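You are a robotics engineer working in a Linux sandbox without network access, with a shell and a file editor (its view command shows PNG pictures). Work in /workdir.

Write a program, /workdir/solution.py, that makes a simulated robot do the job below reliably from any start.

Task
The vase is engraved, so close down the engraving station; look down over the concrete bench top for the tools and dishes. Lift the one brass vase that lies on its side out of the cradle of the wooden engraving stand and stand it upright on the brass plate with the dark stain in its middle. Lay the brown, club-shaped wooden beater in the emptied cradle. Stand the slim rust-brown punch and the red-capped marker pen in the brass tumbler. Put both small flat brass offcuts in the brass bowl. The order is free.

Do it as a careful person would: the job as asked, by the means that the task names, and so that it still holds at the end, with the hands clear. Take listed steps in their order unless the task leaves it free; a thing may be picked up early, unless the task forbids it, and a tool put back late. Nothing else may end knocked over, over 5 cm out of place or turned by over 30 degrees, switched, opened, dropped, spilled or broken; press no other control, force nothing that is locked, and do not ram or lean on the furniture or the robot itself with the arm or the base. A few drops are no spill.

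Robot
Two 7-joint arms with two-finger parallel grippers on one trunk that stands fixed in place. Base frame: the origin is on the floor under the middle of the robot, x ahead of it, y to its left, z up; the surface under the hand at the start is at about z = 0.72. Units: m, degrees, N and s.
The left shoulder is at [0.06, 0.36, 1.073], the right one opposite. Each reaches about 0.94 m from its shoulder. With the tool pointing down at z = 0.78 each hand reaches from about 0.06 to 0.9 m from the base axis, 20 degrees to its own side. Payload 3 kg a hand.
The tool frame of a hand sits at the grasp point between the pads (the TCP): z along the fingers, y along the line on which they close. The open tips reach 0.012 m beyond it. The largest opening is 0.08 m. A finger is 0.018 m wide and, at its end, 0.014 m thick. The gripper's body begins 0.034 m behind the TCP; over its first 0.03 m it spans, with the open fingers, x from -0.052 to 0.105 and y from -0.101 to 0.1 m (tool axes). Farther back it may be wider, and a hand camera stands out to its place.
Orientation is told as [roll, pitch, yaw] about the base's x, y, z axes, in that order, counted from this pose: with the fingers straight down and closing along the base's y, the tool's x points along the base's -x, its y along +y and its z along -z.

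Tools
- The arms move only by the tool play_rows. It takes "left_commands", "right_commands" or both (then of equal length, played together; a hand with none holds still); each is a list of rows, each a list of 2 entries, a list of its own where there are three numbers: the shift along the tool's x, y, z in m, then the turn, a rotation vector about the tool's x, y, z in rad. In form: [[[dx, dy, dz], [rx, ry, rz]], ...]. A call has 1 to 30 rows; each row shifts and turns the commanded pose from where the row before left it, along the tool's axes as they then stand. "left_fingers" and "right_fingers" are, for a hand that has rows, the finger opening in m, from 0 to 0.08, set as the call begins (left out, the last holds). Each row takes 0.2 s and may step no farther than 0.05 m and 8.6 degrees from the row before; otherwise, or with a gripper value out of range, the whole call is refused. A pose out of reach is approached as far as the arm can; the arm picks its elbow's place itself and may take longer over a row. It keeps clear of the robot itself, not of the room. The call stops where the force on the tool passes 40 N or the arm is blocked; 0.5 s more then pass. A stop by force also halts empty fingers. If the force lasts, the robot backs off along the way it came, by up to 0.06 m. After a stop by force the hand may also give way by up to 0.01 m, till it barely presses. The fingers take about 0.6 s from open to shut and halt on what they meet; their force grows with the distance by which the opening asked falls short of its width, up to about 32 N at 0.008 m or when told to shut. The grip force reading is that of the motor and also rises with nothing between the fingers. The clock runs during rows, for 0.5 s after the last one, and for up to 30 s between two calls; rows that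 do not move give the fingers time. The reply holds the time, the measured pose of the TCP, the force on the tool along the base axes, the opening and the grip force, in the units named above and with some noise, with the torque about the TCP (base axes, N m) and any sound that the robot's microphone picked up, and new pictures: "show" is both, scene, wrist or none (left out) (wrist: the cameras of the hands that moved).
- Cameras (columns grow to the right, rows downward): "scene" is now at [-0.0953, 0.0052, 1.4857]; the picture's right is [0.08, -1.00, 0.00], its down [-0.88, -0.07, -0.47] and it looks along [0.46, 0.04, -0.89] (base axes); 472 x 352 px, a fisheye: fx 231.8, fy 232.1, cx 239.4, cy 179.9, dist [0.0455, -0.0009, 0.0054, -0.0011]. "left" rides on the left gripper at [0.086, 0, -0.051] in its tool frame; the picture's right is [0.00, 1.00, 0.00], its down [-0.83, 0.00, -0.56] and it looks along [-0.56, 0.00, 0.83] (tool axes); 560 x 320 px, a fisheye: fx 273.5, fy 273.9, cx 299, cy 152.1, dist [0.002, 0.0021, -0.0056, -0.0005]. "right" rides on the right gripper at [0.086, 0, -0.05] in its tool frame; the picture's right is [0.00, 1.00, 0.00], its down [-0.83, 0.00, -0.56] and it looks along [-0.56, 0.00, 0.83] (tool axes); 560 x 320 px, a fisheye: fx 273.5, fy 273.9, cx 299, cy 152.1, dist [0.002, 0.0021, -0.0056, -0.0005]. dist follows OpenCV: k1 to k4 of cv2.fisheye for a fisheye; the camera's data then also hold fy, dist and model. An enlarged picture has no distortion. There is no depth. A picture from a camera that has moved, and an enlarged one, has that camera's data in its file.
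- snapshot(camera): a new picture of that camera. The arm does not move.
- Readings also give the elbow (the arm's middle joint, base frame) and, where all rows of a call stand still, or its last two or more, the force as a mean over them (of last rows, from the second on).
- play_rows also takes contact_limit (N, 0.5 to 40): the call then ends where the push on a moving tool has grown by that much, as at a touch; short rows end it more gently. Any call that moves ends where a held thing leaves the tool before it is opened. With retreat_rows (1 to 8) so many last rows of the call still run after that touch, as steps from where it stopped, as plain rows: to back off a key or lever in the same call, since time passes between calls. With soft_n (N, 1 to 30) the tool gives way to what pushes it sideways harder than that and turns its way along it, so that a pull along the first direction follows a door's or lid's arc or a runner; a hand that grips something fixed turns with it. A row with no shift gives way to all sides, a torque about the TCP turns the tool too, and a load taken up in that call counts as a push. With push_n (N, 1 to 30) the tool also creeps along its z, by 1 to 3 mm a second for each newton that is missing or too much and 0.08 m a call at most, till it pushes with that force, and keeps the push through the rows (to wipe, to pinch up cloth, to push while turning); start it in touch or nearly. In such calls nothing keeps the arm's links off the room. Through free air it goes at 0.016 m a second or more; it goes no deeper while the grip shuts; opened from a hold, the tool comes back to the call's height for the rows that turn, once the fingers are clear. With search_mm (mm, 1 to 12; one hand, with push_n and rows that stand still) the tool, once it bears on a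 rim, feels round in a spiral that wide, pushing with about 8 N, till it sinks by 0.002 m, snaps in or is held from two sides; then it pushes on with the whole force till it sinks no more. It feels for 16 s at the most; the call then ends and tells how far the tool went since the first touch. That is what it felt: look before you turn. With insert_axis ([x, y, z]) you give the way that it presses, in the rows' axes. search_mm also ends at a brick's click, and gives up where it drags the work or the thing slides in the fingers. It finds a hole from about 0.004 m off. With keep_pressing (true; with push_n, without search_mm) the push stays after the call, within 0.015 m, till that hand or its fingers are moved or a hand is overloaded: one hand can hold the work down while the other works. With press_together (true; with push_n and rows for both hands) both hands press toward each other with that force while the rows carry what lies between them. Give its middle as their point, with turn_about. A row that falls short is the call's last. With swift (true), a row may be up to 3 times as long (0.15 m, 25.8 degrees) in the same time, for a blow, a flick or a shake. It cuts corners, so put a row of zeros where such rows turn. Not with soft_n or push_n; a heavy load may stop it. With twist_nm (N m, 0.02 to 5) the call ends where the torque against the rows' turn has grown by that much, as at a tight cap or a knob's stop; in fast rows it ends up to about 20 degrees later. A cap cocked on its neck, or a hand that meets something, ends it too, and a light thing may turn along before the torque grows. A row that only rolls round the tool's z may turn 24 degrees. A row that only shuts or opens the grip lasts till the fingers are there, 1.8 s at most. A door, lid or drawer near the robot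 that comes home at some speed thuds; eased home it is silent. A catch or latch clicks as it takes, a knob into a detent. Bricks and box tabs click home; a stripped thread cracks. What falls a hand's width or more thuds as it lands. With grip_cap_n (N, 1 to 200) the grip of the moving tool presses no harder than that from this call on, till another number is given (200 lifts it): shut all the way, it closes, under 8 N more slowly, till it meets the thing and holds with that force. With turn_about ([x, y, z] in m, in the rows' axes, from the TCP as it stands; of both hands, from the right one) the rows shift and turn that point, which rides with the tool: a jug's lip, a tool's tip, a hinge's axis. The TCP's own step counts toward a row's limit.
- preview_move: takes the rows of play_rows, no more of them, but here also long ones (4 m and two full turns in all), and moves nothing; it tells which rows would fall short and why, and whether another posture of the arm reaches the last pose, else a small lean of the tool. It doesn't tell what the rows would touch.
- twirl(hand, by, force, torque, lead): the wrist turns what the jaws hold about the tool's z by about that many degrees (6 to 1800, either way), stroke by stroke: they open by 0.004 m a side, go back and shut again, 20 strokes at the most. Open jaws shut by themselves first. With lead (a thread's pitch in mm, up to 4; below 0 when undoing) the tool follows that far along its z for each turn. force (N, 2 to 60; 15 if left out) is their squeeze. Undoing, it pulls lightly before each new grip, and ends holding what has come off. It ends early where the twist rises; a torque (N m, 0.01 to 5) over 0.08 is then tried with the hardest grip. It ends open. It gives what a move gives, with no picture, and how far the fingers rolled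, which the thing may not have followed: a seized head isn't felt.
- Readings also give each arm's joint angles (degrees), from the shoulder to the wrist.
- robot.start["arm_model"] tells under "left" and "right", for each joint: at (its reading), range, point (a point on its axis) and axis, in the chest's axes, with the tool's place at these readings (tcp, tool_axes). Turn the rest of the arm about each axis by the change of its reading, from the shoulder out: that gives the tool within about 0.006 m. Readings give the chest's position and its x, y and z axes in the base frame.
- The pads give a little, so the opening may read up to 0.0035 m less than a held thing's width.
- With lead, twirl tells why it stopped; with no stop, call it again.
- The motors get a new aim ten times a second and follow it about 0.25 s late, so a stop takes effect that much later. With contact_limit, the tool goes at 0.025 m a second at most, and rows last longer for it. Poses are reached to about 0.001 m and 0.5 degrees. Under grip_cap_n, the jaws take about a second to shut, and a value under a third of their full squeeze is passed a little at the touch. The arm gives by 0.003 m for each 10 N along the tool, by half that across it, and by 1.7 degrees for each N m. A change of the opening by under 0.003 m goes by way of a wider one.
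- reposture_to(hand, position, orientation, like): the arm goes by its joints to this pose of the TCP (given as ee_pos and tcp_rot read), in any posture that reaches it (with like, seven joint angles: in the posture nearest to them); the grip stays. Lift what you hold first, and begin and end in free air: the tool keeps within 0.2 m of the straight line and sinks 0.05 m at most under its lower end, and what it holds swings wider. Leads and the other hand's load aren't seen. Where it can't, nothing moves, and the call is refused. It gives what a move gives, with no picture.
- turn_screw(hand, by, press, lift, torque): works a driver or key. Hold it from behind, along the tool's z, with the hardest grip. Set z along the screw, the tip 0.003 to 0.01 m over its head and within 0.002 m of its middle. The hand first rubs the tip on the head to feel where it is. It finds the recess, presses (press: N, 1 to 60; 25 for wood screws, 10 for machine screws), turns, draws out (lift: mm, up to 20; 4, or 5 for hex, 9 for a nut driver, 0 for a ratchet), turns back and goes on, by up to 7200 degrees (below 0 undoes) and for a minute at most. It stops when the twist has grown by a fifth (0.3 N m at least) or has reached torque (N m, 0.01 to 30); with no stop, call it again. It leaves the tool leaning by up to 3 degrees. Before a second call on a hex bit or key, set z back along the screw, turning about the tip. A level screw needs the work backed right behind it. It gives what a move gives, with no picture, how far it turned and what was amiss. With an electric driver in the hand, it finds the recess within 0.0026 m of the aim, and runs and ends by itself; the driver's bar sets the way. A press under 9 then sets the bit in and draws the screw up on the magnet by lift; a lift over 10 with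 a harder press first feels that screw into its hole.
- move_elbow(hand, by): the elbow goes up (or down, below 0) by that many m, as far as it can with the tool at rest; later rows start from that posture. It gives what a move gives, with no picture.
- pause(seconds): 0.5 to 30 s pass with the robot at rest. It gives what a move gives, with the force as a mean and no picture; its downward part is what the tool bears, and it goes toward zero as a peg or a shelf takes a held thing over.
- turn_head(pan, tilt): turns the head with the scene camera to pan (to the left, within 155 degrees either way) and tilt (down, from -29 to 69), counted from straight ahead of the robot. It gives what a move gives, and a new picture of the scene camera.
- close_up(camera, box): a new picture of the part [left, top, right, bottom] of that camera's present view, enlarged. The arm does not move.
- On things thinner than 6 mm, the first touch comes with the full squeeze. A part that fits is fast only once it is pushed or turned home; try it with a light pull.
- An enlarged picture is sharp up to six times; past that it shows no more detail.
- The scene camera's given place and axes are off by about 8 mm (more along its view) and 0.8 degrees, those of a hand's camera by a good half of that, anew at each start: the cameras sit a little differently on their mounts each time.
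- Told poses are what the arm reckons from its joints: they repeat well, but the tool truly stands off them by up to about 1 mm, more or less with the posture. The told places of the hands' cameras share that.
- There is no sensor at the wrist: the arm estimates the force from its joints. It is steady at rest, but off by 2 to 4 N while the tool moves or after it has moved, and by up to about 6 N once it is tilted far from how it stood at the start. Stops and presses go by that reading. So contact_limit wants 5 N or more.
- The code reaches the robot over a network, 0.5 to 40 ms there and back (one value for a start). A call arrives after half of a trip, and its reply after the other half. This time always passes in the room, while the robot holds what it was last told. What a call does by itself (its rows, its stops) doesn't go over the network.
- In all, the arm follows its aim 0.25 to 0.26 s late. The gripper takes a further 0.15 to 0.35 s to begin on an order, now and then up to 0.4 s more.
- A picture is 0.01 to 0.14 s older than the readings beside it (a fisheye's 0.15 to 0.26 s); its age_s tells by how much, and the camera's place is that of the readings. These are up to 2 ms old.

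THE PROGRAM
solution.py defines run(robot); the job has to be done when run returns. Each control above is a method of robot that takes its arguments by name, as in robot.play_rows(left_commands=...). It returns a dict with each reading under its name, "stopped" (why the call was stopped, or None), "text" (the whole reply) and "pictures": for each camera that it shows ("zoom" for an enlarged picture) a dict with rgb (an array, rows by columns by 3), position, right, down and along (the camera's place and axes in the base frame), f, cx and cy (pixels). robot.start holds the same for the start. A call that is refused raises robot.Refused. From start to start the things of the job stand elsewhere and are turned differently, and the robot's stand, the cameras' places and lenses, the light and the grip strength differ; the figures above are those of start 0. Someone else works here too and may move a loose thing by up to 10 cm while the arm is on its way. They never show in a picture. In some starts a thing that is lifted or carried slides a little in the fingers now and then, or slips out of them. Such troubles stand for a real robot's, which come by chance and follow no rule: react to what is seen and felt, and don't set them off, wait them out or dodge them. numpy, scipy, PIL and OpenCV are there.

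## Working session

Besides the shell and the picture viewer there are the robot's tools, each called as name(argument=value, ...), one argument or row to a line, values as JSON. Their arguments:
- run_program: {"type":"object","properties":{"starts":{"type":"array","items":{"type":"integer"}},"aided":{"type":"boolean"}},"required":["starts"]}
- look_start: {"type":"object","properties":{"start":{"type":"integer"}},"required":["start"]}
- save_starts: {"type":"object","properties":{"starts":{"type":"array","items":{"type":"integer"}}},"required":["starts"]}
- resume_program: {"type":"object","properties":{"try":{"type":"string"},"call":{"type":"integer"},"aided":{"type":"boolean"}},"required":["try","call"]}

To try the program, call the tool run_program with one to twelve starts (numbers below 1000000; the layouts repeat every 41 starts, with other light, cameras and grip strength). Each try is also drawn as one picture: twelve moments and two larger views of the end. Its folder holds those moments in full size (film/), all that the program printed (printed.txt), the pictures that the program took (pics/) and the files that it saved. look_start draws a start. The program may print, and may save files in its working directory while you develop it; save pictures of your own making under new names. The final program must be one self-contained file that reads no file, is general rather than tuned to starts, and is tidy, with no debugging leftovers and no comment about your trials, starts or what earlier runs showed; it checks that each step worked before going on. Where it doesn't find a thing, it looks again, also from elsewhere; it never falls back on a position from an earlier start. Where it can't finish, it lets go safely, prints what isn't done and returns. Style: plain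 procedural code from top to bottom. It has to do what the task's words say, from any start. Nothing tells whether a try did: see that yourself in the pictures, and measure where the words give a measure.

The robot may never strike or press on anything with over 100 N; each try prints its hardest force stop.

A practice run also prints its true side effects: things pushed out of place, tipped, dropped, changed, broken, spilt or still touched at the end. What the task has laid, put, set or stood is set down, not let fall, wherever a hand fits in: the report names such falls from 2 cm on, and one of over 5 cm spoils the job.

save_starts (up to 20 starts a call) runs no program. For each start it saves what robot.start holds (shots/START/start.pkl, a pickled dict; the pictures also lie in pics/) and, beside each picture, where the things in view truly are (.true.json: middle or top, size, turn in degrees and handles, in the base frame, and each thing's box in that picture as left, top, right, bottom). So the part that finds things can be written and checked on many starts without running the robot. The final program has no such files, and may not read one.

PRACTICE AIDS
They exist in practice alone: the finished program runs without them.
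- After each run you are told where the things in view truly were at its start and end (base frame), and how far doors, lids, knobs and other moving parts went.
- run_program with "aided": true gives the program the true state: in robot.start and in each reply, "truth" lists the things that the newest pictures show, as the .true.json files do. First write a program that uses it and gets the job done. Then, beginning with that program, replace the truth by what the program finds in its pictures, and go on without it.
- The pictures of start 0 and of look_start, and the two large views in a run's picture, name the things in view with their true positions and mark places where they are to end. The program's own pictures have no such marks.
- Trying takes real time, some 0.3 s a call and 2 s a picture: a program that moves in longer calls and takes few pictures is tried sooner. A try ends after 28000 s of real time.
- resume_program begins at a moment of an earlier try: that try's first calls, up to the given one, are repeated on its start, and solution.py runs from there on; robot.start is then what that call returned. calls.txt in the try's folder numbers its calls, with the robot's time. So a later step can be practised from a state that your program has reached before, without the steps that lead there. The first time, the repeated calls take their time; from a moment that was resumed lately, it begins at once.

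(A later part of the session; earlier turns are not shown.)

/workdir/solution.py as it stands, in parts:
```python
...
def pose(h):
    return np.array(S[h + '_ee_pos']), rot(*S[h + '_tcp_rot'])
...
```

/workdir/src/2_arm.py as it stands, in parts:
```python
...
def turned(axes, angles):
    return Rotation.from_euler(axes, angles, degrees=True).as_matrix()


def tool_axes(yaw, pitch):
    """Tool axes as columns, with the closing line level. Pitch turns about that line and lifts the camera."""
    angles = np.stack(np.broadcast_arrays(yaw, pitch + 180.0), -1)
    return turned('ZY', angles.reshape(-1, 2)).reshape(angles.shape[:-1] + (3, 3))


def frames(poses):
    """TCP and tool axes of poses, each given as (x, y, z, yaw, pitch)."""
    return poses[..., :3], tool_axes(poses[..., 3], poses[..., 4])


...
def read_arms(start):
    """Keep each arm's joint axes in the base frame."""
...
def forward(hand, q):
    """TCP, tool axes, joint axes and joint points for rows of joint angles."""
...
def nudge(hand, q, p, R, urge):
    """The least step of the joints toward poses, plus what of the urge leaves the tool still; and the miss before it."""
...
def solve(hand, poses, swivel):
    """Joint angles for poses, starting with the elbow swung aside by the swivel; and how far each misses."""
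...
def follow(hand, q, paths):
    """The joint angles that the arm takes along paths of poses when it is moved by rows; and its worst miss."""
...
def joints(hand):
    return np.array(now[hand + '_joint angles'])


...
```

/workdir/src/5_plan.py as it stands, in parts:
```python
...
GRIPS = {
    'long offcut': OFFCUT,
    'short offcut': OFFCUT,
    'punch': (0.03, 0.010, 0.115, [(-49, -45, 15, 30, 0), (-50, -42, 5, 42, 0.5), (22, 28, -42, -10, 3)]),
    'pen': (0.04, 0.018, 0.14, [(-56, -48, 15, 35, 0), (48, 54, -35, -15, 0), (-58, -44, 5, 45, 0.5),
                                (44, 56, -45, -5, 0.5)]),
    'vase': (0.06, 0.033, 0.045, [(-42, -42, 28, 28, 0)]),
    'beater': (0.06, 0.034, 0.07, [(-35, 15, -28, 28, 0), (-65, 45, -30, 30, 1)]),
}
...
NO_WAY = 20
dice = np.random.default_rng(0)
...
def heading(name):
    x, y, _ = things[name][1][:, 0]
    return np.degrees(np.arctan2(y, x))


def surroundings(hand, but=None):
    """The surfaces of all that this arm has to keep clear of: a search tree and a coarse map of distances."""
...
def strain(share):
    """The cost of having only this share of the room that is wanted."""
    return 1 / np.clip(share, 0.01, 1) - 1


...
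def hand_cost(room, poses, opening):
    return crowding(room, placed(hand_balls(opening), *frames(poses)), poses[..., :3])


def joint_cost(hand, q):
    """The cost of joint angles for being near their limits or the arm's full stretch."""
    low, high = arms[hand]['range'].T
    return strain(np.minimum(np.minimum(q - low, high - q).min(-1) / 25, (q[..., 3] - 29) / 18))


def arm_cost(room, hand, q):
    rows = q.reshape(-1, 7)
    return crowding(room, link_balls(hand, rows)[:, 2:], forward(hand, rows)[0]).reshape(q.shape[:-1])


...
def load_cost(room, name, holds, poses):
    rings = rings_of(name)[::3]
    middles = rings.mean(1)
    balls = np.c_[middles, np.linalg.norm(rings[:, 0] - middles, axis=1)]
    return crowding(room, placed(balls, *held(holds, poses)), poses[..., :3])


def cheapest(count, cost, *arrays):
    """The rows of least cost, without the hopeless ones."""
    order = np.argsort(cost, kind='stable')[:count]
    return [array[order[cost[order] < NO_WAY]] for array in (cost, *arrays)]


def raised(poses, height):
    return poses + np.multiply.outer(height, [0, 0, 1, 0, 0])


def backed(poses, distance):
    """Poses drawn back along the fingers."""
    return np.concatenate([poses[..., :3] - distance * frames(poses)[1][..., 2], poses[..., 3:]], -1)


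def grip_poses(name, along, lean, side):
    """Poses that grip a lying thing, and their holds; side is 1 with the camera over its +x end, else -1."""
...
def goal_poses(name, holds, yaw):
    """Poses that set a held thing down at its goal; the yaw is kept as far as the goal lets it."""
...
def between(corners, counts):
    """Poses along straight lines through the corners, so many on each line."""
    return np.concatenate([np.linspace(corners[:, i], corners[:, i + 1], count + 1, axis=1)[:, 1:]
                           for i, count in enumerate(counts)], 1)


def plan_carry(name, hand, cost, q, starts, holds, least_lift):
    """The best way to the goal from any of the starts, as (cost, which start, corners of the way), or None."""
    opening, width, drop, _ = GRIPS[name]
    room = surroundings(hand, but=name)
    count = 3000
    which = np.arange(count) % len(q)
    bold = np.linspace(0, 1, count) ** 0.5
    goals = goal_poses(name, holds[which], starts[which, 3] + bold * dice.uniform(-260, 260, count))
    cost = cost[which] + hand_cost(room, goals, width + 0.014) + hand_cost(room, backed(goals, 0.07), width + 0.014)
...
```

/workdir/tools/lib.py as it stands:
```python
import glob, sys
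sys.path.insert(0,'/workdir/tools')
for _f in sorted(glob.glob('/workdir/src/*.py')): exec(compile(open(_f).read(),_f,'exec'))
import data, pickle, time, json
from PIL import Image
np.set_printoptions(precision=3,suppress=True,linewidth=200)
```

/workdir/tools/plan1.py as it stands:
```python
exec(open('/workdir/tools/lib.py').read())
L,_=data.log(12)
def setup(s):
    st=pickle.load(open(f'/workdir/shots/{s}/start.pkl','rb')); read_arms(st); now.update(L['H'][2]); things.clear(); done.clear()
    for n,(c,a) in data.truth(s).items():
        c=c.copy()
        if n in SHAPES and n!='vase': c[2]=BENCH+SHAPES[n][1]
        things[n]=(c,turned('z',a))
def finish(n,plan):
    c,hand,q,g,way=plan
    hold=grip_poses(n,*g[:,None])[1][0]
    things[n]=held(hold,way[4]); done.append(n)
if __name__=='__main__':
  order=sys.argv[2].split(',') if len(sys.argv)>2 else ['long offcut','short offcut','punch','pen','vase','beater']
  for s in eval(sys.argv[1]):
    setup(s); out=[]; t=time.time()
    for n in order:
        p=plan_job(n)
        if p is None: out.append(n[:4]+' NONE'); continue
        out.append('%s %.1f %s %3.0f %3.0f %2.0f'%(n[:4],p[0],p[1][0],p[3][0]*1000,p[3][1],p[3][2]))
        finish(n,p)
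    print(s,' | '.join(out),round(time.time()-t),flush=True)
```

View /tmp/a.png

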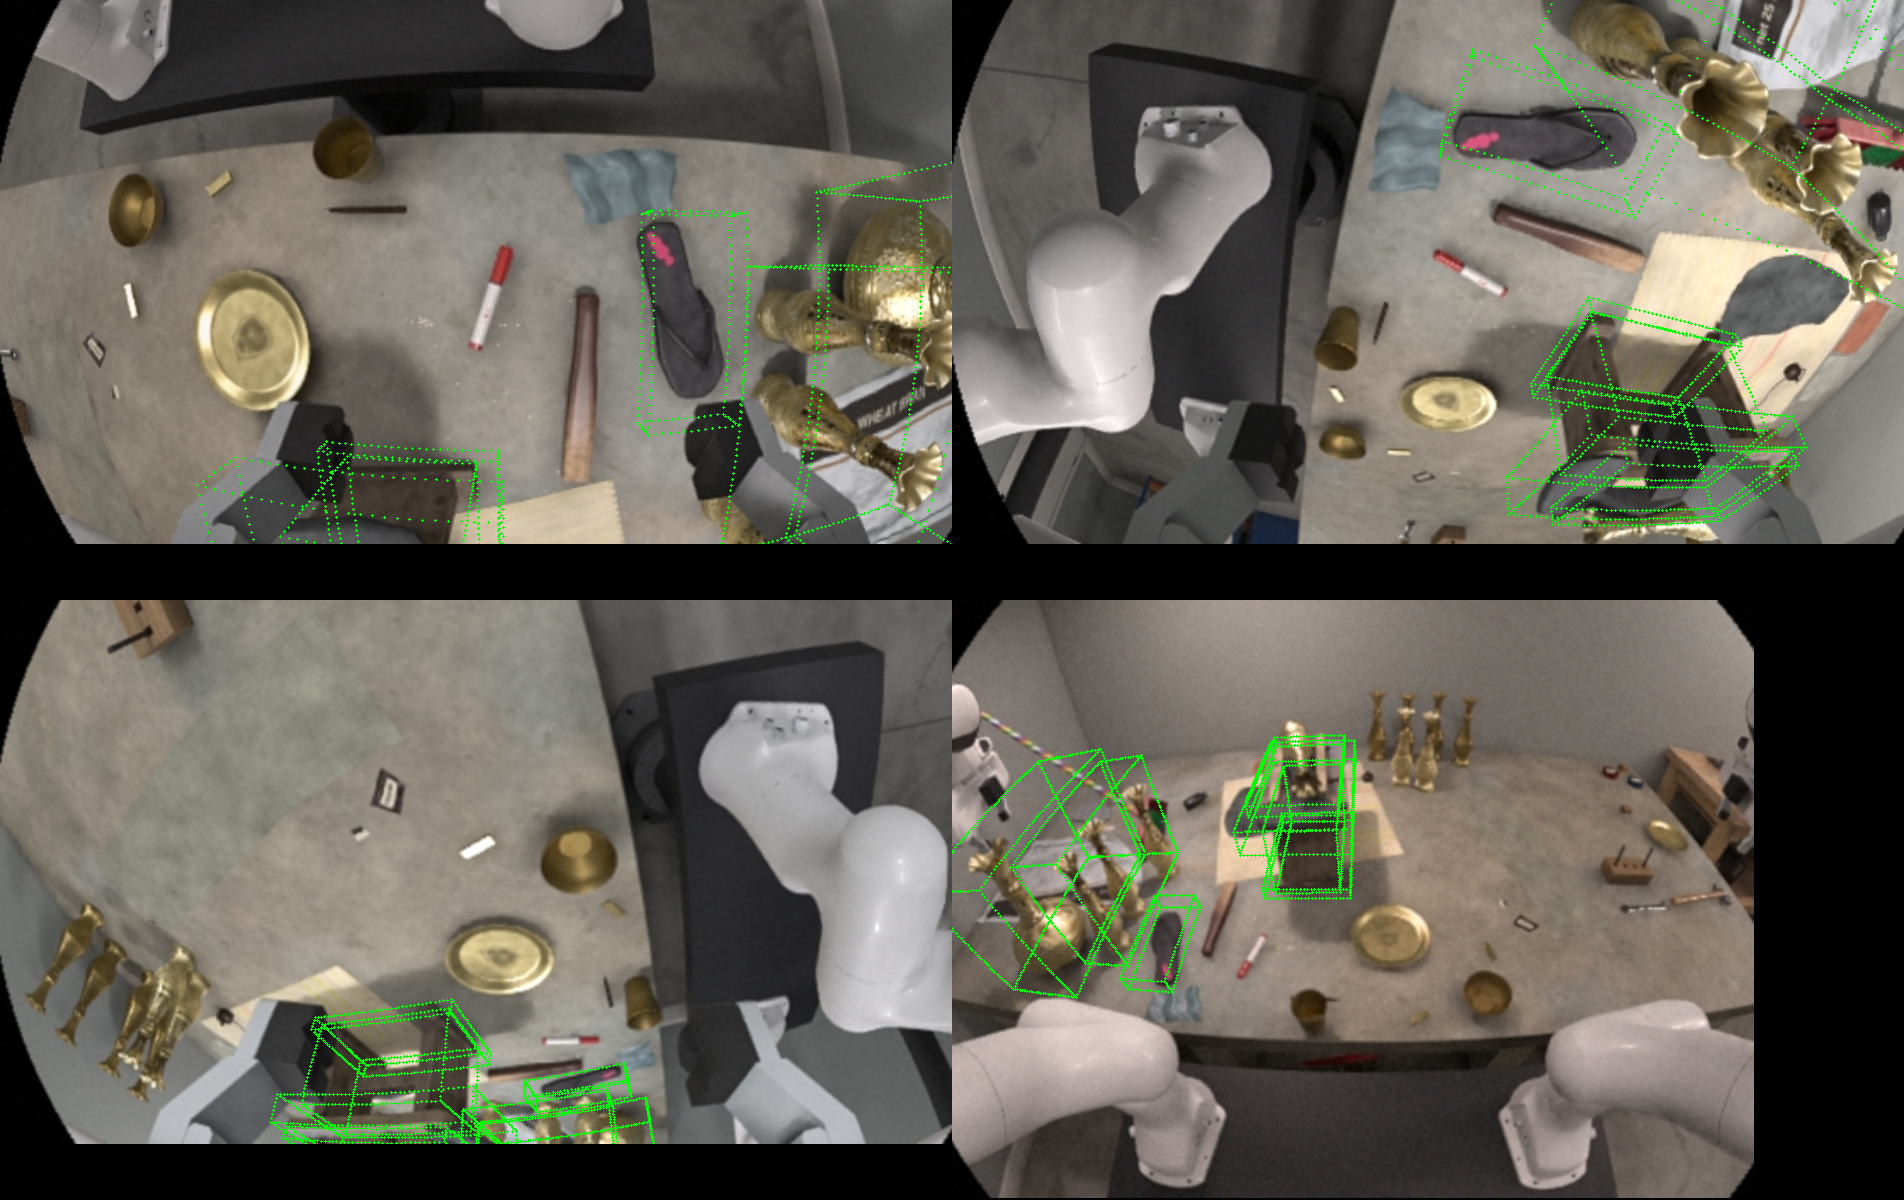

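```bash
cd /workdir; python3 - <<'E'
s=open('src/5_plan.py').read()
a=s.index('def plan_carry')
s=s[:a]+'''def carry_ways(name, starts, holds, draws, least_lift):
    """Ways to the goal, one for each row of draws from -1 to 1: start, top, middle, hover, goal and retreat."""
    goals = goal_poses(name, holds, starts[:, 3] + 260 * draws[:, 0])
    rise = goals[:, 2] - starts[:, 2]
    tops = raised(starts, least_lift + np.abs(draws[:, 1]) * (0.12 + np.maximum(rise, 0)))
    hovers = raised(goals, GRIPS[name][2] + np.abs(draws[:, 2]) * (0.08 + np.maximum(-rise, 0)))
    middles = (tops + hovers) / 2 + draws[:, 3:] * (np.abs(hovers - tops) / 2 + [0.12, 0.12, 0.08, 10, 20])
    return np.stack([starts, tops, middles, hovers, goals, backed(goals, 0.07)], 1)


def plan_carry(name, hand, start_cost, q, starts, holds, least_lift):
    """The best way to the goal from any of the starts, as (cost, which start, corners of the way), or None."""
    width = GRIPS[name][1]
    room = surroundings(hand, but=name)
    count = 2000
    which = np.arange(count) % len(q)
    draws = dice.uniform(-1, 1, (count, 8)) * np.linspace(0, 1, count)[:, None] ** 0.4
    for spread in (0.25, 0.15, 0.08, 0):
        ways = carry_ways(name, starts[which], holds[which], draws, least_lift)
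        cost = start_cost[which] + (np.abs(np.diff(ways, axis=1)) @ [1, 1, 2, 0.002, 0.002]).sum(1)
        cost += hand_cost(room, ways[:, 3:], width + 0.014).sum(1)
        paths = between(ways, (3, 12, 12, 4, 2))
        cost, which, draws, ways, paths = cheapest(len(cost) * 2 // 3, cost, which, draws, ways, paths)
        course, miss = follow(hand, q[which], paths)
        cost += joint_cost(hand, course).max(1) + 3000 * miss
        cost += strain(20 / np.abs(np.diff(course, axis=1)).max((1, 2)).clip(1))
        cost += load_cost(room, name, holds[which, None], paths[:, 2:27]).max(1)
        cost, which, draws, ways, paths, course = cheapest(80, cost, which, draws, ways, paths, course)
        cost += arm_cost(room, hand, course).max(1) + hand_cost(room, paths[:, :29], width).max(1)
        cost, which, draws, ways = cheapest(20, cost, which, draws, ways)
        best = cost[0], which[0], ways[0]
        which, draws = np.tile(which, 25), np.tile(draws, (25, 1))
        draws[20:] = np.clip(draws[20:] + spread * dice.normal(size=(480, 8)), -1, 1)
        which[400:] = dice.integers(len(q), size=100)
    return best if best[0] < NO_WAY else None


def plan_job(name):
    """The best way to take a thing so that it can be set down: (cost, hand, joints, grip), or None."""
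    opening, _, _, ways = GRIPS[name]
    count = 1500
    ways = np.array(ways, float)[np.arange(count) % len(ways)].T
    side = np.ones(count) if name == 'vase' else dice.choice([-1.0, 1.0], count)
    grips = np.c_[dice.uniform(*ways[:2]) / 1000, dice.uniform(*ways[2:4]), side]
    poses, holds = grip_poses(name, *grips.T)
    plans = []
    for hand in SIDE:
        room = surroundings(hand, but=name)
        cost = ways[4] + NO_WAY * (name == 'beater') * (poses[:, 4] < -18)
        cost += np.max([hand_cost(room, raised(poses, height), opening) for height in (0, 0.05, 0.1)], 0)
        q, miss = solve(hand, poses, dice.uniform(-80, 80, count))
        cost += NO_WAY * (miss > 0.001) + joint_cost(hand, q) + arm_cost(room, hand, q)
        _, cost, q, index = cheapest(400, cost + dice.uniform(0, 2, count), cost, q, np.arange(count))
        carry = cost.min() < NO_WAY and plan_carry(name, hand, cost, q, poses[index], holds[index], 0.06)
        if carry:
            plans.append((carry[0], hand, q[carry[1]], grips[index[carry[1]]], carry[2]))
    return min(plans, key=lambda plan: plan[0], default=None)
'''
s=s.replace('''    """The rows of least cost, without the hopeless ones."""
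    order = np.argsort(cost, kind='stable')[:count]
    return [array[order[cost[order] < NO_WAY]] for array in (cost, *arrays)]''','''    """The rows of least cost, of the cost and of each array."""
    order = np.argsort(cost, kind='stable')[:count]
    return [array[order] for array in (cost, *arrays)]''')
s=s.replace("return 1 / np.clip(share, 0.01, 1) - 1","return 1 / np.clip(share, 0.04, 1) - 1 + 20 * np.maximum(0.04 - share, 0)")
s=s.replace(", (22, 28, -42, -10, 3)]","]").replace("(0.06, 0.034, 0.07,","(0.06, 0.034, 0.045,")
open('src/5_plan.py','w').write(s)
E
(OMP_NUM_THREADS=1 timeout 570 python3 tools/plan1.py "range(0,41,2)" > /tmp/a.txt &  OMP_NUM_THREADS=1 timeout 570 python3 tools/plan1.py "range(1,41,2)" > /tmp/b.txt; wait); sort -n /tmp/a.txt /tmp/b.txt
```

```text
0 long 1.4 l  -6   5 -1 | shor 1.0 l  -5   5  1 | punc NONE | pen 3.1 r  53 -11 -1 | vase 1.9 l -42  28  1 | beat 10.1 l  -3 -19 -1 28
1 long 1.4 l  -7   5 -1 | shor 5.9 l -15  29  1 | punc NONE | pen 1.9 r  51 -21  1 | vase 4.9 l -42  28  1 | beat 4.4 l   7 -14  1 29
2 long 11.7 r -15 -21 -1 | shor 1.4 l  -7  -4 -1 | punc 1.6 r -47  17 -1 | pen 1.5 r  53 -19  1 | vase 1.6 r -42  28  1 | beat 2.5 r -23  28  1 35
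3 long 11.4 l   8 -27  1 | shor 1.2 l  -2   0  1 | punc NONE | pen 1.6 r  50 -15  1 | vase 1.6 r -42  28  1 | beat 2.5 r -33  26  1 31
4 long 12.3 r  -5 -22  1 | shor 1.6 l  -6   3 -1 | punc 7.3 r -44   5  1 | pen 2.5 l  50 -34 -1 | vase 6.2 l -42  28  1 | beat 7.3 l -11   2 -1 28
5 long NONE | shor 6.7 r   4 -29 -1 | punc 2.8 r -49  40  1 | pen 1.6 r  53 -18  1 | vase 1.6 r -42  28  1 | beat 3.0 r  38 -26 -1 34
6 long 1.3 l  -8   5 -1 | shor 0.9 l   4  -5 -1 | punc NONE | pen 3.6 r -49  15  1 | vase NONE | beat 8.9 l  16  -7  1 28
7 long 8.1 r  10  19 -1 | shor 9.1 r   8   4 -1 | punc 1.3 r -48  29  1 | pen 1.7 r -49  17 -1 | vase 1.6 r -42  28  1 | beat 4.0 r  34 -29 -1 37
8 long 3.4 r  -7   3  1 | shor 2.1 l -16  23  1 | punc 17.4 r -50   6  1 | pen 2.0 r  51 -35 -1 | vase 2.1 l -42  28  1 | beat NONE 30
9 long 1.4 l   0  -5 -1 | shor 0.8 l   4  -5 -1 | punc NONE | pen 1.9 r  48 -16  1 | vase 2.0 l -42  28  1 | beat 3.1 l   9   8 -1 28
10 long 1.4 l   8  -5 -1 | shor 0.9 l  -7   4 -1 | punc 12.0 r -50   5  1 | pen 2.1 r -55   7 -1 | vase 6.3 l -42  28  1 | beat 7.2 l  -2   5 -1 31
11 long 1.3 l   6  -5  1 | shor 3.0 l  -7 -27 -1 | punc 1.8 r -49  30  1 | pen 4.3 l -58   9  1 | vase 2.0 l -42  28  1 | beat 3.2 l -24   9 -1 30
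12 long 1.9 l  -8  17  1 | shor 1.5 l  -0   3  1 | punc 1.8 r -49  42  1 | pen 1.5 r  48 -18  1 | vase 3.9 l -42  28  1 | beat 13.8 l  40 -11 -1 31
13 long 2.2 r   4  -5  1 | shor 2.6 r -12  25  1 | punc 1.7 r -47  30  1 | pen 1.5 l -53  24  1 | vase 1.6 r -42  28  1 | beat 1.9 r  -3  27  1 34
14 long 4.9 l -15  21  1 | shor 1.3 l   5   0 -1 | punc 2.1 r -46  15 -1 | pen 1.8 r -52  17 -1 | vase 5.8 l -42  28  1 | beat 15.3 l  40  -1  1 34
15 long 1.5 l   1  -5 -1 | shor 1.2 l  -3  -4 -1 | punc NONE | pen 4.1 l  54 -19 -1 | vase 1.7 l -42  28  1 | beat 2.5 l -34  17 -1 23
16 long 7.6 r  13  19 -1 | shor NONE | punc 1.2 r -49  29  1 | pen 1.7 r  50 -16  1 | vase 2.3 l -42  28  1 | beat 8.6 l -10  17 -1 33
17 long 2.1 l -13  22 -1 | shor 1.8 l  14 -15 -1 | punc 1.2 r -48  21  1 | pen 2.0 r -56  23 -1 | vase 2.3 l -42  28  1 | beat 2.1 l -27  23  1 32
18 long 1.4 l   7  -5 -1 | shor 0.8 l  -8   4 -1 | punc NONE | pen 7.0 r -45   9  1 | vase 3.3 l -42  28  1 | beat 3.4 l  -3 -10  1 22
19 long 11.3 r -16  21 -1 | shor 1.3 l  -4  -4  1 | punc 2.4 r -49   6  1 | pen 2.2 r -48   5 -1 | vase 4.1 l -42  28  1 | beat 9.2 l  -0 -15  1 21
20 long 6.2 l   4  -3 -1 | shor 5.5 l  15 -27  1 | punc 4.4 r -44   5  1 | pen 1.7 r -48  16 -1 | vase 1.6 r -42  28  1 | beat 8.0 l -57  29  1 23
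21 long 17.5 r   4  -2  1 | shor NONE | punc 1.2 r -47  26  1 | pen 2.5 r  53  -8  1 | vase 4.9 l -42  28  1 | beat 4.0 l -12  18 -1 23
22 long 1.4 l  -4   5  1 | shor 1.1 l   6  -2 -1 | punc 2.3 r -48  26  1 | pen 1.8 r  50 -15  1 | vase 3.0 l -42  28  1 | beat NONE 22
23 long 1.6 l   6  -5  1 | shor 1.6 l   6  -3 -1 | punc 4.7 r -45   8 -1 | pen 4.1 r -56  28 -1 | vase 1.9 l -42  28  1 | beat 9.0 l -59  -5 -1 25
24 long NONE | shor 1.4 l  -5   5 -1 | punc 5.0 r -43   5  1 | pen 1.7 l -55  34  1 | vase 1.7 r -42  28  1 | beat NONE 22
25 long 8.1 r -15  28  1 | shor 7.0 r  -6   1  1 | punc 3.9 r -47   6  1 | pen 2.6 r -52   8 -1 | vase 1.6 r -42  28  1 | beat 5.8 l -58   8 -1 26
26 long 1.9 l  15 -20  1 | shor 1.2 l  -1  -3 -1 | punc 2.0 r -48  15 -1 | pen 2.8 r -52   7 -1 | vase 5.9 l -42  28  1 | beat 3.1 l -10  -8  1 26
27 long 1.4 l   3  -5 -1 | shor 2.5 l  12 -30 -1 | punc NONE | pen NONE | vase 6.9 l -42  28  1 | beat NONE 17
28 long 1.4 l   4  -5  1 | shor 1.1 l  -1  -5 -1 | punc 1.3 r -48  26  1 | pen 1.7 l -50  26  1 | vase 2.2 l -42  28  1 | beat 10.3 l   5 -25 -1 24
29 long 1.4 l   7  -4 -1 | shor 2.2 l  -5  25  1 | punc 3.0 r -47  16 -1 | pen 4.6 r -49  16  1 | vase 4.9 l -42  28  1 | beat 7.5 l -26   1 -1 25
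30 long 2.9 l -11  20 -1 | shor 1.5 l  -2  -2  1 | punc NONE | pen 6.5 r -57  29  1 | vase 1.6 r -42  28  1 | beat 6.0 l  43 -10 -1 25
31 long 4.3 r -10 -27 -1 | shor NONE | punc 3.0 r -47  18 -1 | pen 1.8 r  49 -19  1 | vase 1.6 r -42  28  1 | beat 1.9 r -32  28  1 27
32 long 1.4 l   1  -5 -1 | shor 0.9 l   0  -5  1 | punc 2.9 r -49  14 -1 | pen 1.6 r -50  18 -1 | vase 2.3 l -42  28  1 | beat 3.5 l -16   5 -1 25
33 long 6.0 r -15  12  1 | shor 8.5 r -15  28  1 | punc 4.4 r -47   6  1 | pen 2.3 r -56  22 -1 | vase 3.5 l -42  28  1 | beat 4.4 l  43 -22 -1 23
34 long 3.7 l -13 -20  1 | shor 1.9 l  11 -25 -1 | punc 6.7 r -45   5  1 | pen 3.9 r -51   9  1 | vase 2.5 l -42  28  1 | beat 3.0 l  -4  -8 -1 24
35 long 9.6 r   7  -3  1 | shor 1.8 l   1  -5 -1 | punc 1.7 r -49  15 -1 | pen 2.1 r  45  -7  1 | vase 1.6 r -42  28  1 | beat 8.4 l -31   6 -1 24
36 long 5.7 l -14  29  1 | shor 1.5 l   2   3  1 | punc 6.8 r -43   6  1 | pen 1.8 r -53  18 -1 | vase 1.6 r -42  28  1 | beat 8.9 l  43  -2 -1 23
37 long 1.4 l  -3   5  1 | shor 0.9 l   7  -4  1 | punc 1.5 r -49  16 -1 | pen 1.7 r  49 -18 -1 | vase NONE | beat 8.2 l -48  -2 -1 20
38 long 2.0 l   8 -20 -1 | shor 1.4 l   4   0  1 | punc 2.8 r -49   7  1 | pen 2.0 r  49 -18 -1 | vase 1.6 r -42  28  1 | beat 4.5 l   9 -12 -1 21
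39 long 2.1 l  15 -26 -1 | shor 1.3 l   2  -4  1 | punc NONE | pen 2.0 r -52  17 -1 | vase NONE | beat 6.3 l  40  -4  1 16
40 long NONE | shor 4.6 l -13  29  1 | punc NONE | pen 17.7 l -57   5  1 | vase 1.7 l -42  28  1 | beat 4.9 l   8  11  1 12
```

```bash
cd /workdir; cat > tools/plan2.py <<'E'
import sys; A=sys.argv[:]; sys.argv=['x','[]']
exec(open('/workdir/tools/plan1.py').read().split("if __name__")[0])
NO_WAY=60
np.set_printoptions(precision=2)
def explain(n,p):
    c,hand,q,g,way=p; room=surroundings(hand,but=n); P,H=grip_poses(n,*g[:,None]); o,w=GRIPS[n][:2]
    path=between(way[None],(3,12,12,4,2)); course,miss=follow(hand,q[None],path)
    jc=joint_cost(hand,course)[0]
    print('  %.1f'%c,hand,g,'pickhand %.1f'%max(hand_cost(room,raised(P,h),o)[0] for h in (0,.05,.1)),'pickjoint %.1f arm %.1f'%(joint_cost(hand,q),arm_cost(room,hand,q[None])[0]),np.round(q).astype(int))
    print('   goalhand',hand_cost(room,way[3:],w+.014),'joint %.1f@%d'%(jc.max(),jc.argmax()),np.round(course[0,jc.argmax()]).astype(int),'miss %.1f'%(3000*miss[0]),'load %.1f'%load_cost(room,n,H[:,None],path[:,2:27]).max(),'arm %.1f'%arm_cost(room,hand,course).max(),'hand %.1f'%hand_cost(room,path[:,:29],w).max(),'len %.1f'%(np.abs(np.diff(way,axis=0))@[1,1,2,.002,.002]).sum(),'goal',way[4])
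for job in A[1:]:
    s,n=job.split(':'); setup(int(s)); print(job,{k[:4]:np.round(things[k][0][:2],2).tolist()+[round(heading(k))] for k in {n,'cradle','tumbler','plate',GOALS[n]}})
    if n=='beater': 
        things['vase']=(things['plate'][0]*[1,1,0]+[0,0,0.875],turned('y',90))
    p=plan_job(n)
    if p: explain(n,p)
E
OMP_NUM_THREADS=1 python3 tools/plan2.py {0,4,6,8,12,14,22,24,27,28}:beater {6,37,39,4,27}:vase
```

```text
0:beater {'plat': [0.48, -0.04, 80], 'beat': [0.48, 0.34, 0], 'crad': [0.83, 0.16, 13], 'tumb': [0.46, 0.2, 91]}
  9.3 left [  0.01 -14.57  -1.  ] pickhand 1.5 pickjoint 0.0 arm 1.8 [  9  28  -6 137   8  29  -3]
   goalhand [0. 0. 0.] joint 0.9@26 [  16   49    1   38   -4   86 -151] miss 1.6 load 0.0 arm 0.1 hand 1.4 len 1.9 goal [   0.82    0.16    1.06 -167.      7.57]
4:beater {'plat': [0.47, -0.02, -90], 'beat': [0.46, 0.43, -6], 'crad': [0.78, 0.21, 13], 'tumb': [0.34, 0.29, 3]}
  7.0 left [-0.01  4.   -1.  ] pickhand 4.1 pickjoint 0.2 arm 0.1 [-18  26   1 153 -30  -3   6]
   goalhand [0. 0. 0.] joint 0.6@2 [-39  11  24 158 -19   9  -3] miss 0.4 load 0.0 arm 0.0 hand 0.0 len 1.6 goal [ 0.77  0.21  1.06 13.    3.  ]
6:beater {'plat': [0.52, -0.04, -2], 'beat': [0.43, 0.39, 0], 'crad': [0.78, 0.21, 13], 'tumb': [0.41, 0.19, -167]}
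  2.9 left [ -0.02 -16.03   1.  ] pickhand 0.0 pickjoint 0.1 arm 0.3 [   0   22   -4  151    1   23 -185]
   goalhand [0. 0. 0.] joint 0.2@1 [   1   -1   -6  154   -2   43 -183] miss 0.2 load 0.0 arm 0.1 hand 0.0 len 2.0 goal [  0.79   0.21   1.05 373.    -9.03]
8:beater {'plat': [0.61, -0.17, 3], 'beat': [0.53, 0.39, 0], 'crad': [0.88, 0.21, 13], 'tumb': [0.49, 0.28, 119]}
12:beater {'plat': [0.52, -0.07, -90], 'beat': [0.57, 0.39, 177], 'crad': [0.83, 0.16, 13], 'tumb': [0.28, 0.11, -83]}
  12.3 left [ 0.04 -7.46 -1.  ] pickhand 5.7 pickjoint 0.0 arm 0.0 [ -16   31    5  141  -34    1 -161]
   goalhand [0. 0. 0.] joint 1.8@32 [   2   53   39   36  -31   98 -143] miss 2.1 load 0.0 arm 0.0 hand 0.0 len 1.7 goal [  0.79   0.15   1.06 193.     0.46]
14:beater {'plat': [0.47, -0.02, -90], 'beat': [0.43, 0.39, 0], 'crad': [0.78, 0.21, 13], 'tumb': [0.41, 0.3, 148]}
  12.1 left [ 0.04 -0.28 -1.  ] pickhand 5.6 pickjoint 0.0 arm 0.1 [-21  27  10 148 -35   8  22]
   goalhand [0. 0. 0.] joint 0.3@4 [-42 -12  41 154  12  37 -24] miss 0.5 load 0.2 arm 0.1 hand 2.1 len 2.1 goal [   0.74    0.2     1.06 -167.     -6.72]
22:beater {'plat': [0.57, -0.02, -90], 'beat': [0.53, 0.39, 0], 'crad': [0.88, 0.21, 13], 'tumb': [0.54, 0.18, -96]}
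24:beater {'plat': [0.5, -0.26, -103], 'beat': [0.67, 0.33, -95], 'crad': [0.83, 0.06, 13], 'tumb': [0.38, 0.15, 90]}
27:beater {'plat': [0.53, 0.05, 170], 'beat': [0.49, 0.34, -81], 'crad': [0.78, 0.31, 13], 'tumb': [0.39, 0.35, -94]}
28:beater {'plat': [0.56, -0.16, 94], 'beat': [0.61, 0.41, 168], 'crad': [0.88, 0.21, 13], 'tumb': [0.54, 0.16, -68]}
  9.8 left [ -0.01 -29.5   -1.  ] pickhand 2.1 pickjoint 1.2 arm 0.0 [ -21   43   10  132  -17  -22 -190]
   goalhand [0. 0. 0.] joint 1.0@12 [ -73   12   61  117   -5   36 -196] miss 2.2 load 0.0 arm 0.1 hand 0.3 len 1.8 goal [  0.89   0.21   1.06 193.    22.5 ]
6:vase {'plat': [0.52, -0.04, -2], 'crad': [0.78, 0.21, 13], 'tumb': [0.41, 0.19, -167], 'vase': [0.78, 0.21, 13]}
  40.8 left [-0.04 28.    1.  ] pickhand 0.0 pickjoint 0.0 arm 0.0 [  59   21  -47  108    3   33 -153]
   goalhand [0. 0. 0.] joint 0.4@32 [106  80 -77  79  15  89 101] miss 0.5 load 0.0 arm 37.6 hand 0.0 len 2.3 goal [  0.52  -0.04   0.92 425.08 -62.  ]
37:vase {'plat': [0.55, -0.07, 96], 'crad': [0.78, 0.26, 13], 'tumb': [0.38, 0.12, 150], 'vase': [0.78, 0.26, 13]}
  5.9 left [-0.04 28.    1.  ] pickhand 0.0 pickjoint 0.0 arm 0.0 [ -35   19   49  108  -42   39 -129]
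   goalhand [0. 0. 0.] joint 1.0@32 [-81 -72 114  71   3  88 106] miss 0.8 load 0.0 arm 1.8 hand 0.0 len 2.4 goal [  0.54  -0.08   0.92 420.79 -62.  ]
39:vase {'plat': [0.51, -0.06, -3], 'crad': [0.78, 0.21, 13], 'tumb': [0.26, 0.28, -23], 'vase': [0.78, 0.21, 13]}
  48.7 left [-0.04 28.    1.  ] pickhand 0.0 pickjoint 0.0 arm 0.0 [ -25   20   44  105  -42   41 -125]
   goalhand [0. 0. 0.] joint 0.5@32 [-69 -75 106  86  10  82 102] miss 0.2 load 0.0 arm 45.9 hand 0.0 len 2.2 goal [  0.51  -0.06   0.92 418.15 -62.  ]
4:vase {'plat': [0.47, -0.02, -90], 'crad': [0.78, 0.21, 13], 'tumb': [0.34, 0.29, 3], 'vase': [0.78, 0.21, 13]}
  5.9 left [-0.04 28.    1.  ] pickhand 0.0 pickjoint 0.0 arm 0.0 [ -25   20   44  105  -43   41 -125]
   goalhand [0. 0. 0.] joint 3.3@32 [  37   64   45   54  -62  134 -203] miss 0.7 load 0.0 arm 0.2 hand 0.0 len 1.8 goal [  0.47  -0.02   0.92  89.48 -62.  ]
27:vase {'plat': [0.53, 0.05, 170], 'crad': [0.78, 0.31, 13], 'tumb': [0.39, 0.35, -94], 'vase': [0.78, 0.31, 13]}
  6.6 left [-0.04 28.    1.  ] pickhand 0.0 pickjoint 0.0 arm 0.0 [ -38   17   47  111  -37   35 -136]
   goalhand [0. 0. 0.] joint 4.1@32 [  27   64   46   55  -64  133 -204] miss 0.5 load 0.1 arm 0.1 hand 0.0 len 1.7 goal [  0.53   0.05   0.92  97.35 -62.  ]
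```

```bash
cd /workdir; cat > /tmp/g.py <<'E'
import sys; A=sys.argv[:]; sys.argv=['x','[]']
exec(open('/workdir/tools/plan1.py').read().split("if __name__")[0])
for s in (6,27):
  setup(s); print(s)
  for hand in SIDE:
    room=surroundings(hand,'vase'); P,H=grip_poses('vase',np.array([-.042]),np.array([28.]),np.array([1.]))
    for yaw in range(0,360,30):
        n=300; G=goal_poses('vase',np.repeat(H,n,0),np.full(n,float(yaw)))
        lo,hi=arms[hand]['range'].T; q=dice.uniform(lo*.7+hi*.3-40*(np.arange(7)%2==0),lo*.3+hi*.7+40*(np.arange(7)%2==0),(n,7))
        for g in [0.05]*40+[0]*5: q,miss=nudge(hand,q,*frames(G),-g*((2*q-lo-hi)/(hi-lo))**5)
        c=joint_cost(hand,q)+arm_cost(room,hand,q)+99*(miss>.001)+hand_cost(room,G,.04)
        i=c.argmin()
        if c[i]<20: print(' ',hand[0],yaw,'%.1f'%c[i],(c<1.5).sum(),np.round(q[i]).astype(int))
E
OMP_NUM_THREADS=1 python3 /tmp/g.py
```

```text
6
  l 0 1.5 0 [ 154  -80  -97  134 -146   98  109]
  l 60 6.9 0 [102  59 -59  96 -10  71 114]
  l 90 1.6 0 [ 90  89 -84  61  30 113 109]
  l 330 2.3 0 [ -37   62   76  135 -153   54  106]
  r 0 0.3 5 [ 111   39  -73  132 -119   13 -187]
  r 30 2.8 0 [ -52   60   78  142 -157   47  106]
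  r 60 0.0 152 [   4   12   26  137  134   33 -159]
  r 90 0.0 235 [  55   18  -34  132   97   64 -142]
  r 120 0.0 222 [ -43   54   68  120   15   49 -113]
  r 150 0.0 210 [   5   39   17   94   34   92 -140]
  r 180 1.3 149 [  28   52   -5   68   27  118 -157]
27
  l 0 0.2 6 [ -70  -40  107  131 -125   12 -181]
  l 60 10.8 0 [106  53 -64 114 -15  59 116]
  l 90 0.8 81 [   1   78   80   82  -90  143 -195]
  l 120 0.0 80 [  16   66   48   58  -49  134 -184]
  l 150 0.0 113 [  29   63    5   47   -1  132 -175]
  l 180 0.7 25 [-125  -71  118   61   63  139 -177]
  l 330 4.7 0 [ -55   64   78  142 -158   46  102]
  r 0 2.2 0 [ -23   75   81  130 -143   95  111]
  r 30 1.1 20 [ -34   62   75  131 -152   52  106]
  r 60 0.1 125 [  78   24  -39  127  140   38 -142]
  r 90 0.0 236 [ -90  -43  116  124  117   79 -130]
  r 120 0.0 233 [ -10   40   42  108   46   56 -126]
  r 150 0.0 178 [  49   52  -34   78   68  110 -144]
```

```bash
cd /workdir; cat > dev/e5.py <<'E'

import time
def run(robot):
    now.update(robot.start); read_arms(robot.start)
    def hop(hand,q):
        p,R,_,_=forward(hand,np.array(q,float)); t=now['t']; w=time.time()
        try:
            r=robot.reposture_to(hand=hand,position=p[0].tolist(),orientation=Rotation.from_matrix(R[0]@tool_axes(0,0)).as_euler('xyz',degrees=True).tolist(),like=[float(a) for a in q])
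        except robot.Refused as e:
            print('refused',q,e); return
        now.update(r)
        print(np.round(p[0],2),np.round(joints(hand)-q,1),np.round(1000*(pose(hand)[0]-p[0]),1),'dt %.1f real %.1f'%(now['t']-t,time.time()-w),r['stopped'])
        return r
    hop('right',[-40,-12,0,100,0,90,0])
    r=hop('left',[0,-12,0,100,0,90,-100]); print(r['text'][:300])
    hop('left',[0,-12,10,100,0,90,-100])
    hop('left',[-20,-12,30,100,-10,90,-100])
    hop('left',[-40,10,60,100,-60,70,-50])
    hop('left',[-50,30,76,110,-110,60,20])
    hop('left',[-50,40,76,120,-153,54,106])
    hop('left',[-50,40,76,120,-160,54,114])
    hop('left',[-50,40,76,120,-120,20,60])
    hop('left',[0,-10,0,110,0,-25,-200])
    hop('left',[0,-50,0,168,0,-28,-204])
    hop('left',[0,-12,0,100,0,90,0])
    w=time.time(); t=now['t']; now.update(robot.play_rows(left_commands=[[[0,0.005,0],[0,0,0]]]*20)); print('rows',now['t']-t,time.time()-w)
E
cat src/*.py dev/e5.py > solution.py
```

```text
(no output)
```

run_program(
  starts=[0],
  aided=true,
)

```text
start 0: the program ran to its end; ended at 29 s after 13 calls; force stops 5, the hardest at 60 N; side effects: vase work was dragged, not carried; picture: runs/010_start0/film.png
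truly, at the start (base frame, m): unfinished brass vase middle [0.827, 0.16, 1.067], turned -77.0 degrees; tarnished brass plate middle [0.475, -0.037, 0.73], turned 80.0 degrees; wooden beater middle [0.48, 0.34, 0.736], turned 0.0 degrees; stand cradle top [0.827, 0.16, 1.03], turned -77.0 degrees; marker pen middle [0.329, 0.256, 0.729], turned 152.0 degrees; brass tumbler middle [0.456, 0.202, 0.768], turned 91.0 degrees; engraving stand middle [0.832, 0.157, 0.889], turned -90.0 degrees; engraving punch middle [0.341, 0.107, 0.724], turned -91.0 degrees; brass offcut middle [0.329, -0.059, 0.724], turned 61.0 degrees; brass bowl middle [0.302, -0.323, 0.745], turned -10.0 degrees; brass offcut middle [0.477, -0.228, 0.724], turned 175.0 degrees; rail nut middle [0.784, 0.08, 1.019], turned to 0.0 degrees (shut 0.0, open 1440.0)
truly, at the end (base frame, m): unfinished brass vase middle [0.841, 0.175, 1.068], turned -64.0 degrees; tarnished brass plate middle [0.475, -0.037, 0.73], turned 80.0 degrees; wooden beater middle [0.48, 0.34, 0.736], turned 0.0 degrees; stand cradle top [0.833, 0.191, 1.03], turned -79.0 degrees; marker pen middle [0.329, 0.256, 0.729], turned 152.0 degrees; brass tumbler middle [0.456, 0.202, 0.768], turned 91.0 degrees; engraving stand middle [0.838, 0.188, 0.889], turned -93.0 degrees; engraving punch middle [0.341, 0.107, 0.724], turned -91.0 degrees; brass offcut middle [0.329, -0.059, 0.724], turned 61.0 degrees; brass bowl middle [0.302, -0.323, 0.745], turned -10.0 degrees; brass offcut middle [0.477, -0.228, 0.724], turned 175.0 degrees
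truly, parts that move: rail nut turns from 0 (shut) to 1440 (open) degrees: 0 at the start, 0 to 0 on the way, 0 at the end
[ 0.44 -0.68  1.29] [ 1.9 -0.1 -1.6  0.  -0.2  0.1  0.4] [ 0.6  1.1 -0.2] dt 3.2 real 2.7 None
[0.55 0.36 1.29] [ 1.3  0.1 -1.   0.  -0.3  0.1  0.2] [ 0.2 -0.1 -0.6] dt 3.0 real 2.5 None
t: 6.2
left_ee_pos: [0.5512, 0.3596, 1.2905]
left_tcp_rot: [1.8, 0.4, -100.1]
left_force: [0.9, 0.4, 0.2]
left_wrist_torque: [-0.11, 0.2, 0.11]
left_width: 0.0799
left_grip_force: 0.1
left_joint angles: [1.3, -11.9, -1.0, 100.0, -0.3, 90.1, -99.8]
left_elbow: [0.0749, 0.3609, 1.399]
right_ee_pos: [0
[0.54 0.27 1.29] [ 1.3 -0.1 -1.   0.2 -0.5 -0.2  0.2] [-0.1 -0.3 -0.3] dt 1.0 real 1.5 None
[0.55 0.29 1.28] [ 1.4  0.2 -1.2 -0.1 -0.4  0.2  0. ] [ 0.2  0.5 -0. ] dt 1.3 real 1.0 None
[0.71 0.31 1.22] [ 0.9  0.1 -0.7 -0.3  0.   0.5  0.1] [ 0.  -0.5  0.4] dt 1.8 real 1.7 None
[0.76 0.25 1.14] [ 2.1 -3.1 -3.5 -0.1  1.6 -2.5  1.3] [ 0.1 -0.4 -0.7] dt 2.4 real 2.2 None
[0.74 0.17 1.08] [  0.6  -4.3  -1.3  -2.9  12.6   0.6 -22.4] [14.4 30.9 16.7] dt 2.2 real 5.5 stopped (left hand): the force on the tool passed its limit at 40 N (the readings are from after the stop); the commanded pose is now the measured one
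[0.74 0.16 1.09] [ -3.2  -2.1   1.7  -2.8  12.5  -7.3 -22.7] [ 7.7 23.9 11.7] dt 1.3 real 4.8 stopped (left hand): the force on the tool passed its limit at 60 N (the readings are from after the stop); the commanded pose is now the measured one
[0.65 0.08 1.04] [ -2.   -2.9   0.3  -3.5 -15.7  15.5  16.4] [73.4 75.1 39.8] dt 1.1 real 5.4 stopped (left hand): the force on the tool passed its limit at 49 N (the readings are from after the stop); the commanded pose is now the measured one
[0.66 0.36 1.55] [ -49.5   45.1   74.     5.3 -129.6   58.8  265.1] [  65.7 -212.1 -475.6] dt 1.8 real 3.0 stopped (left hand): the force on the tool passed its limit at 46 N (the readings are from after the stop); the commanded pose is now the measured one
[0.46 0.36 1.32] [ -48.4   81.4   72.1  -52.  -118.4   59.3  257.1] [ 255.  -215.  -250.2] dt 1.5 real 5.1 stopped (left hand): the force on the tool passed its limit at 43 N (the readings are from after the stop); the commanded pose is now the measured one
[0.55 0.36 1.29] [-0.4  0.   0.3  0.   0.1 -0.1  0. ] [0.1 0.7 0.2] dt 3.5 real 9.2 None
rows 4.5 4.951358079910278
```

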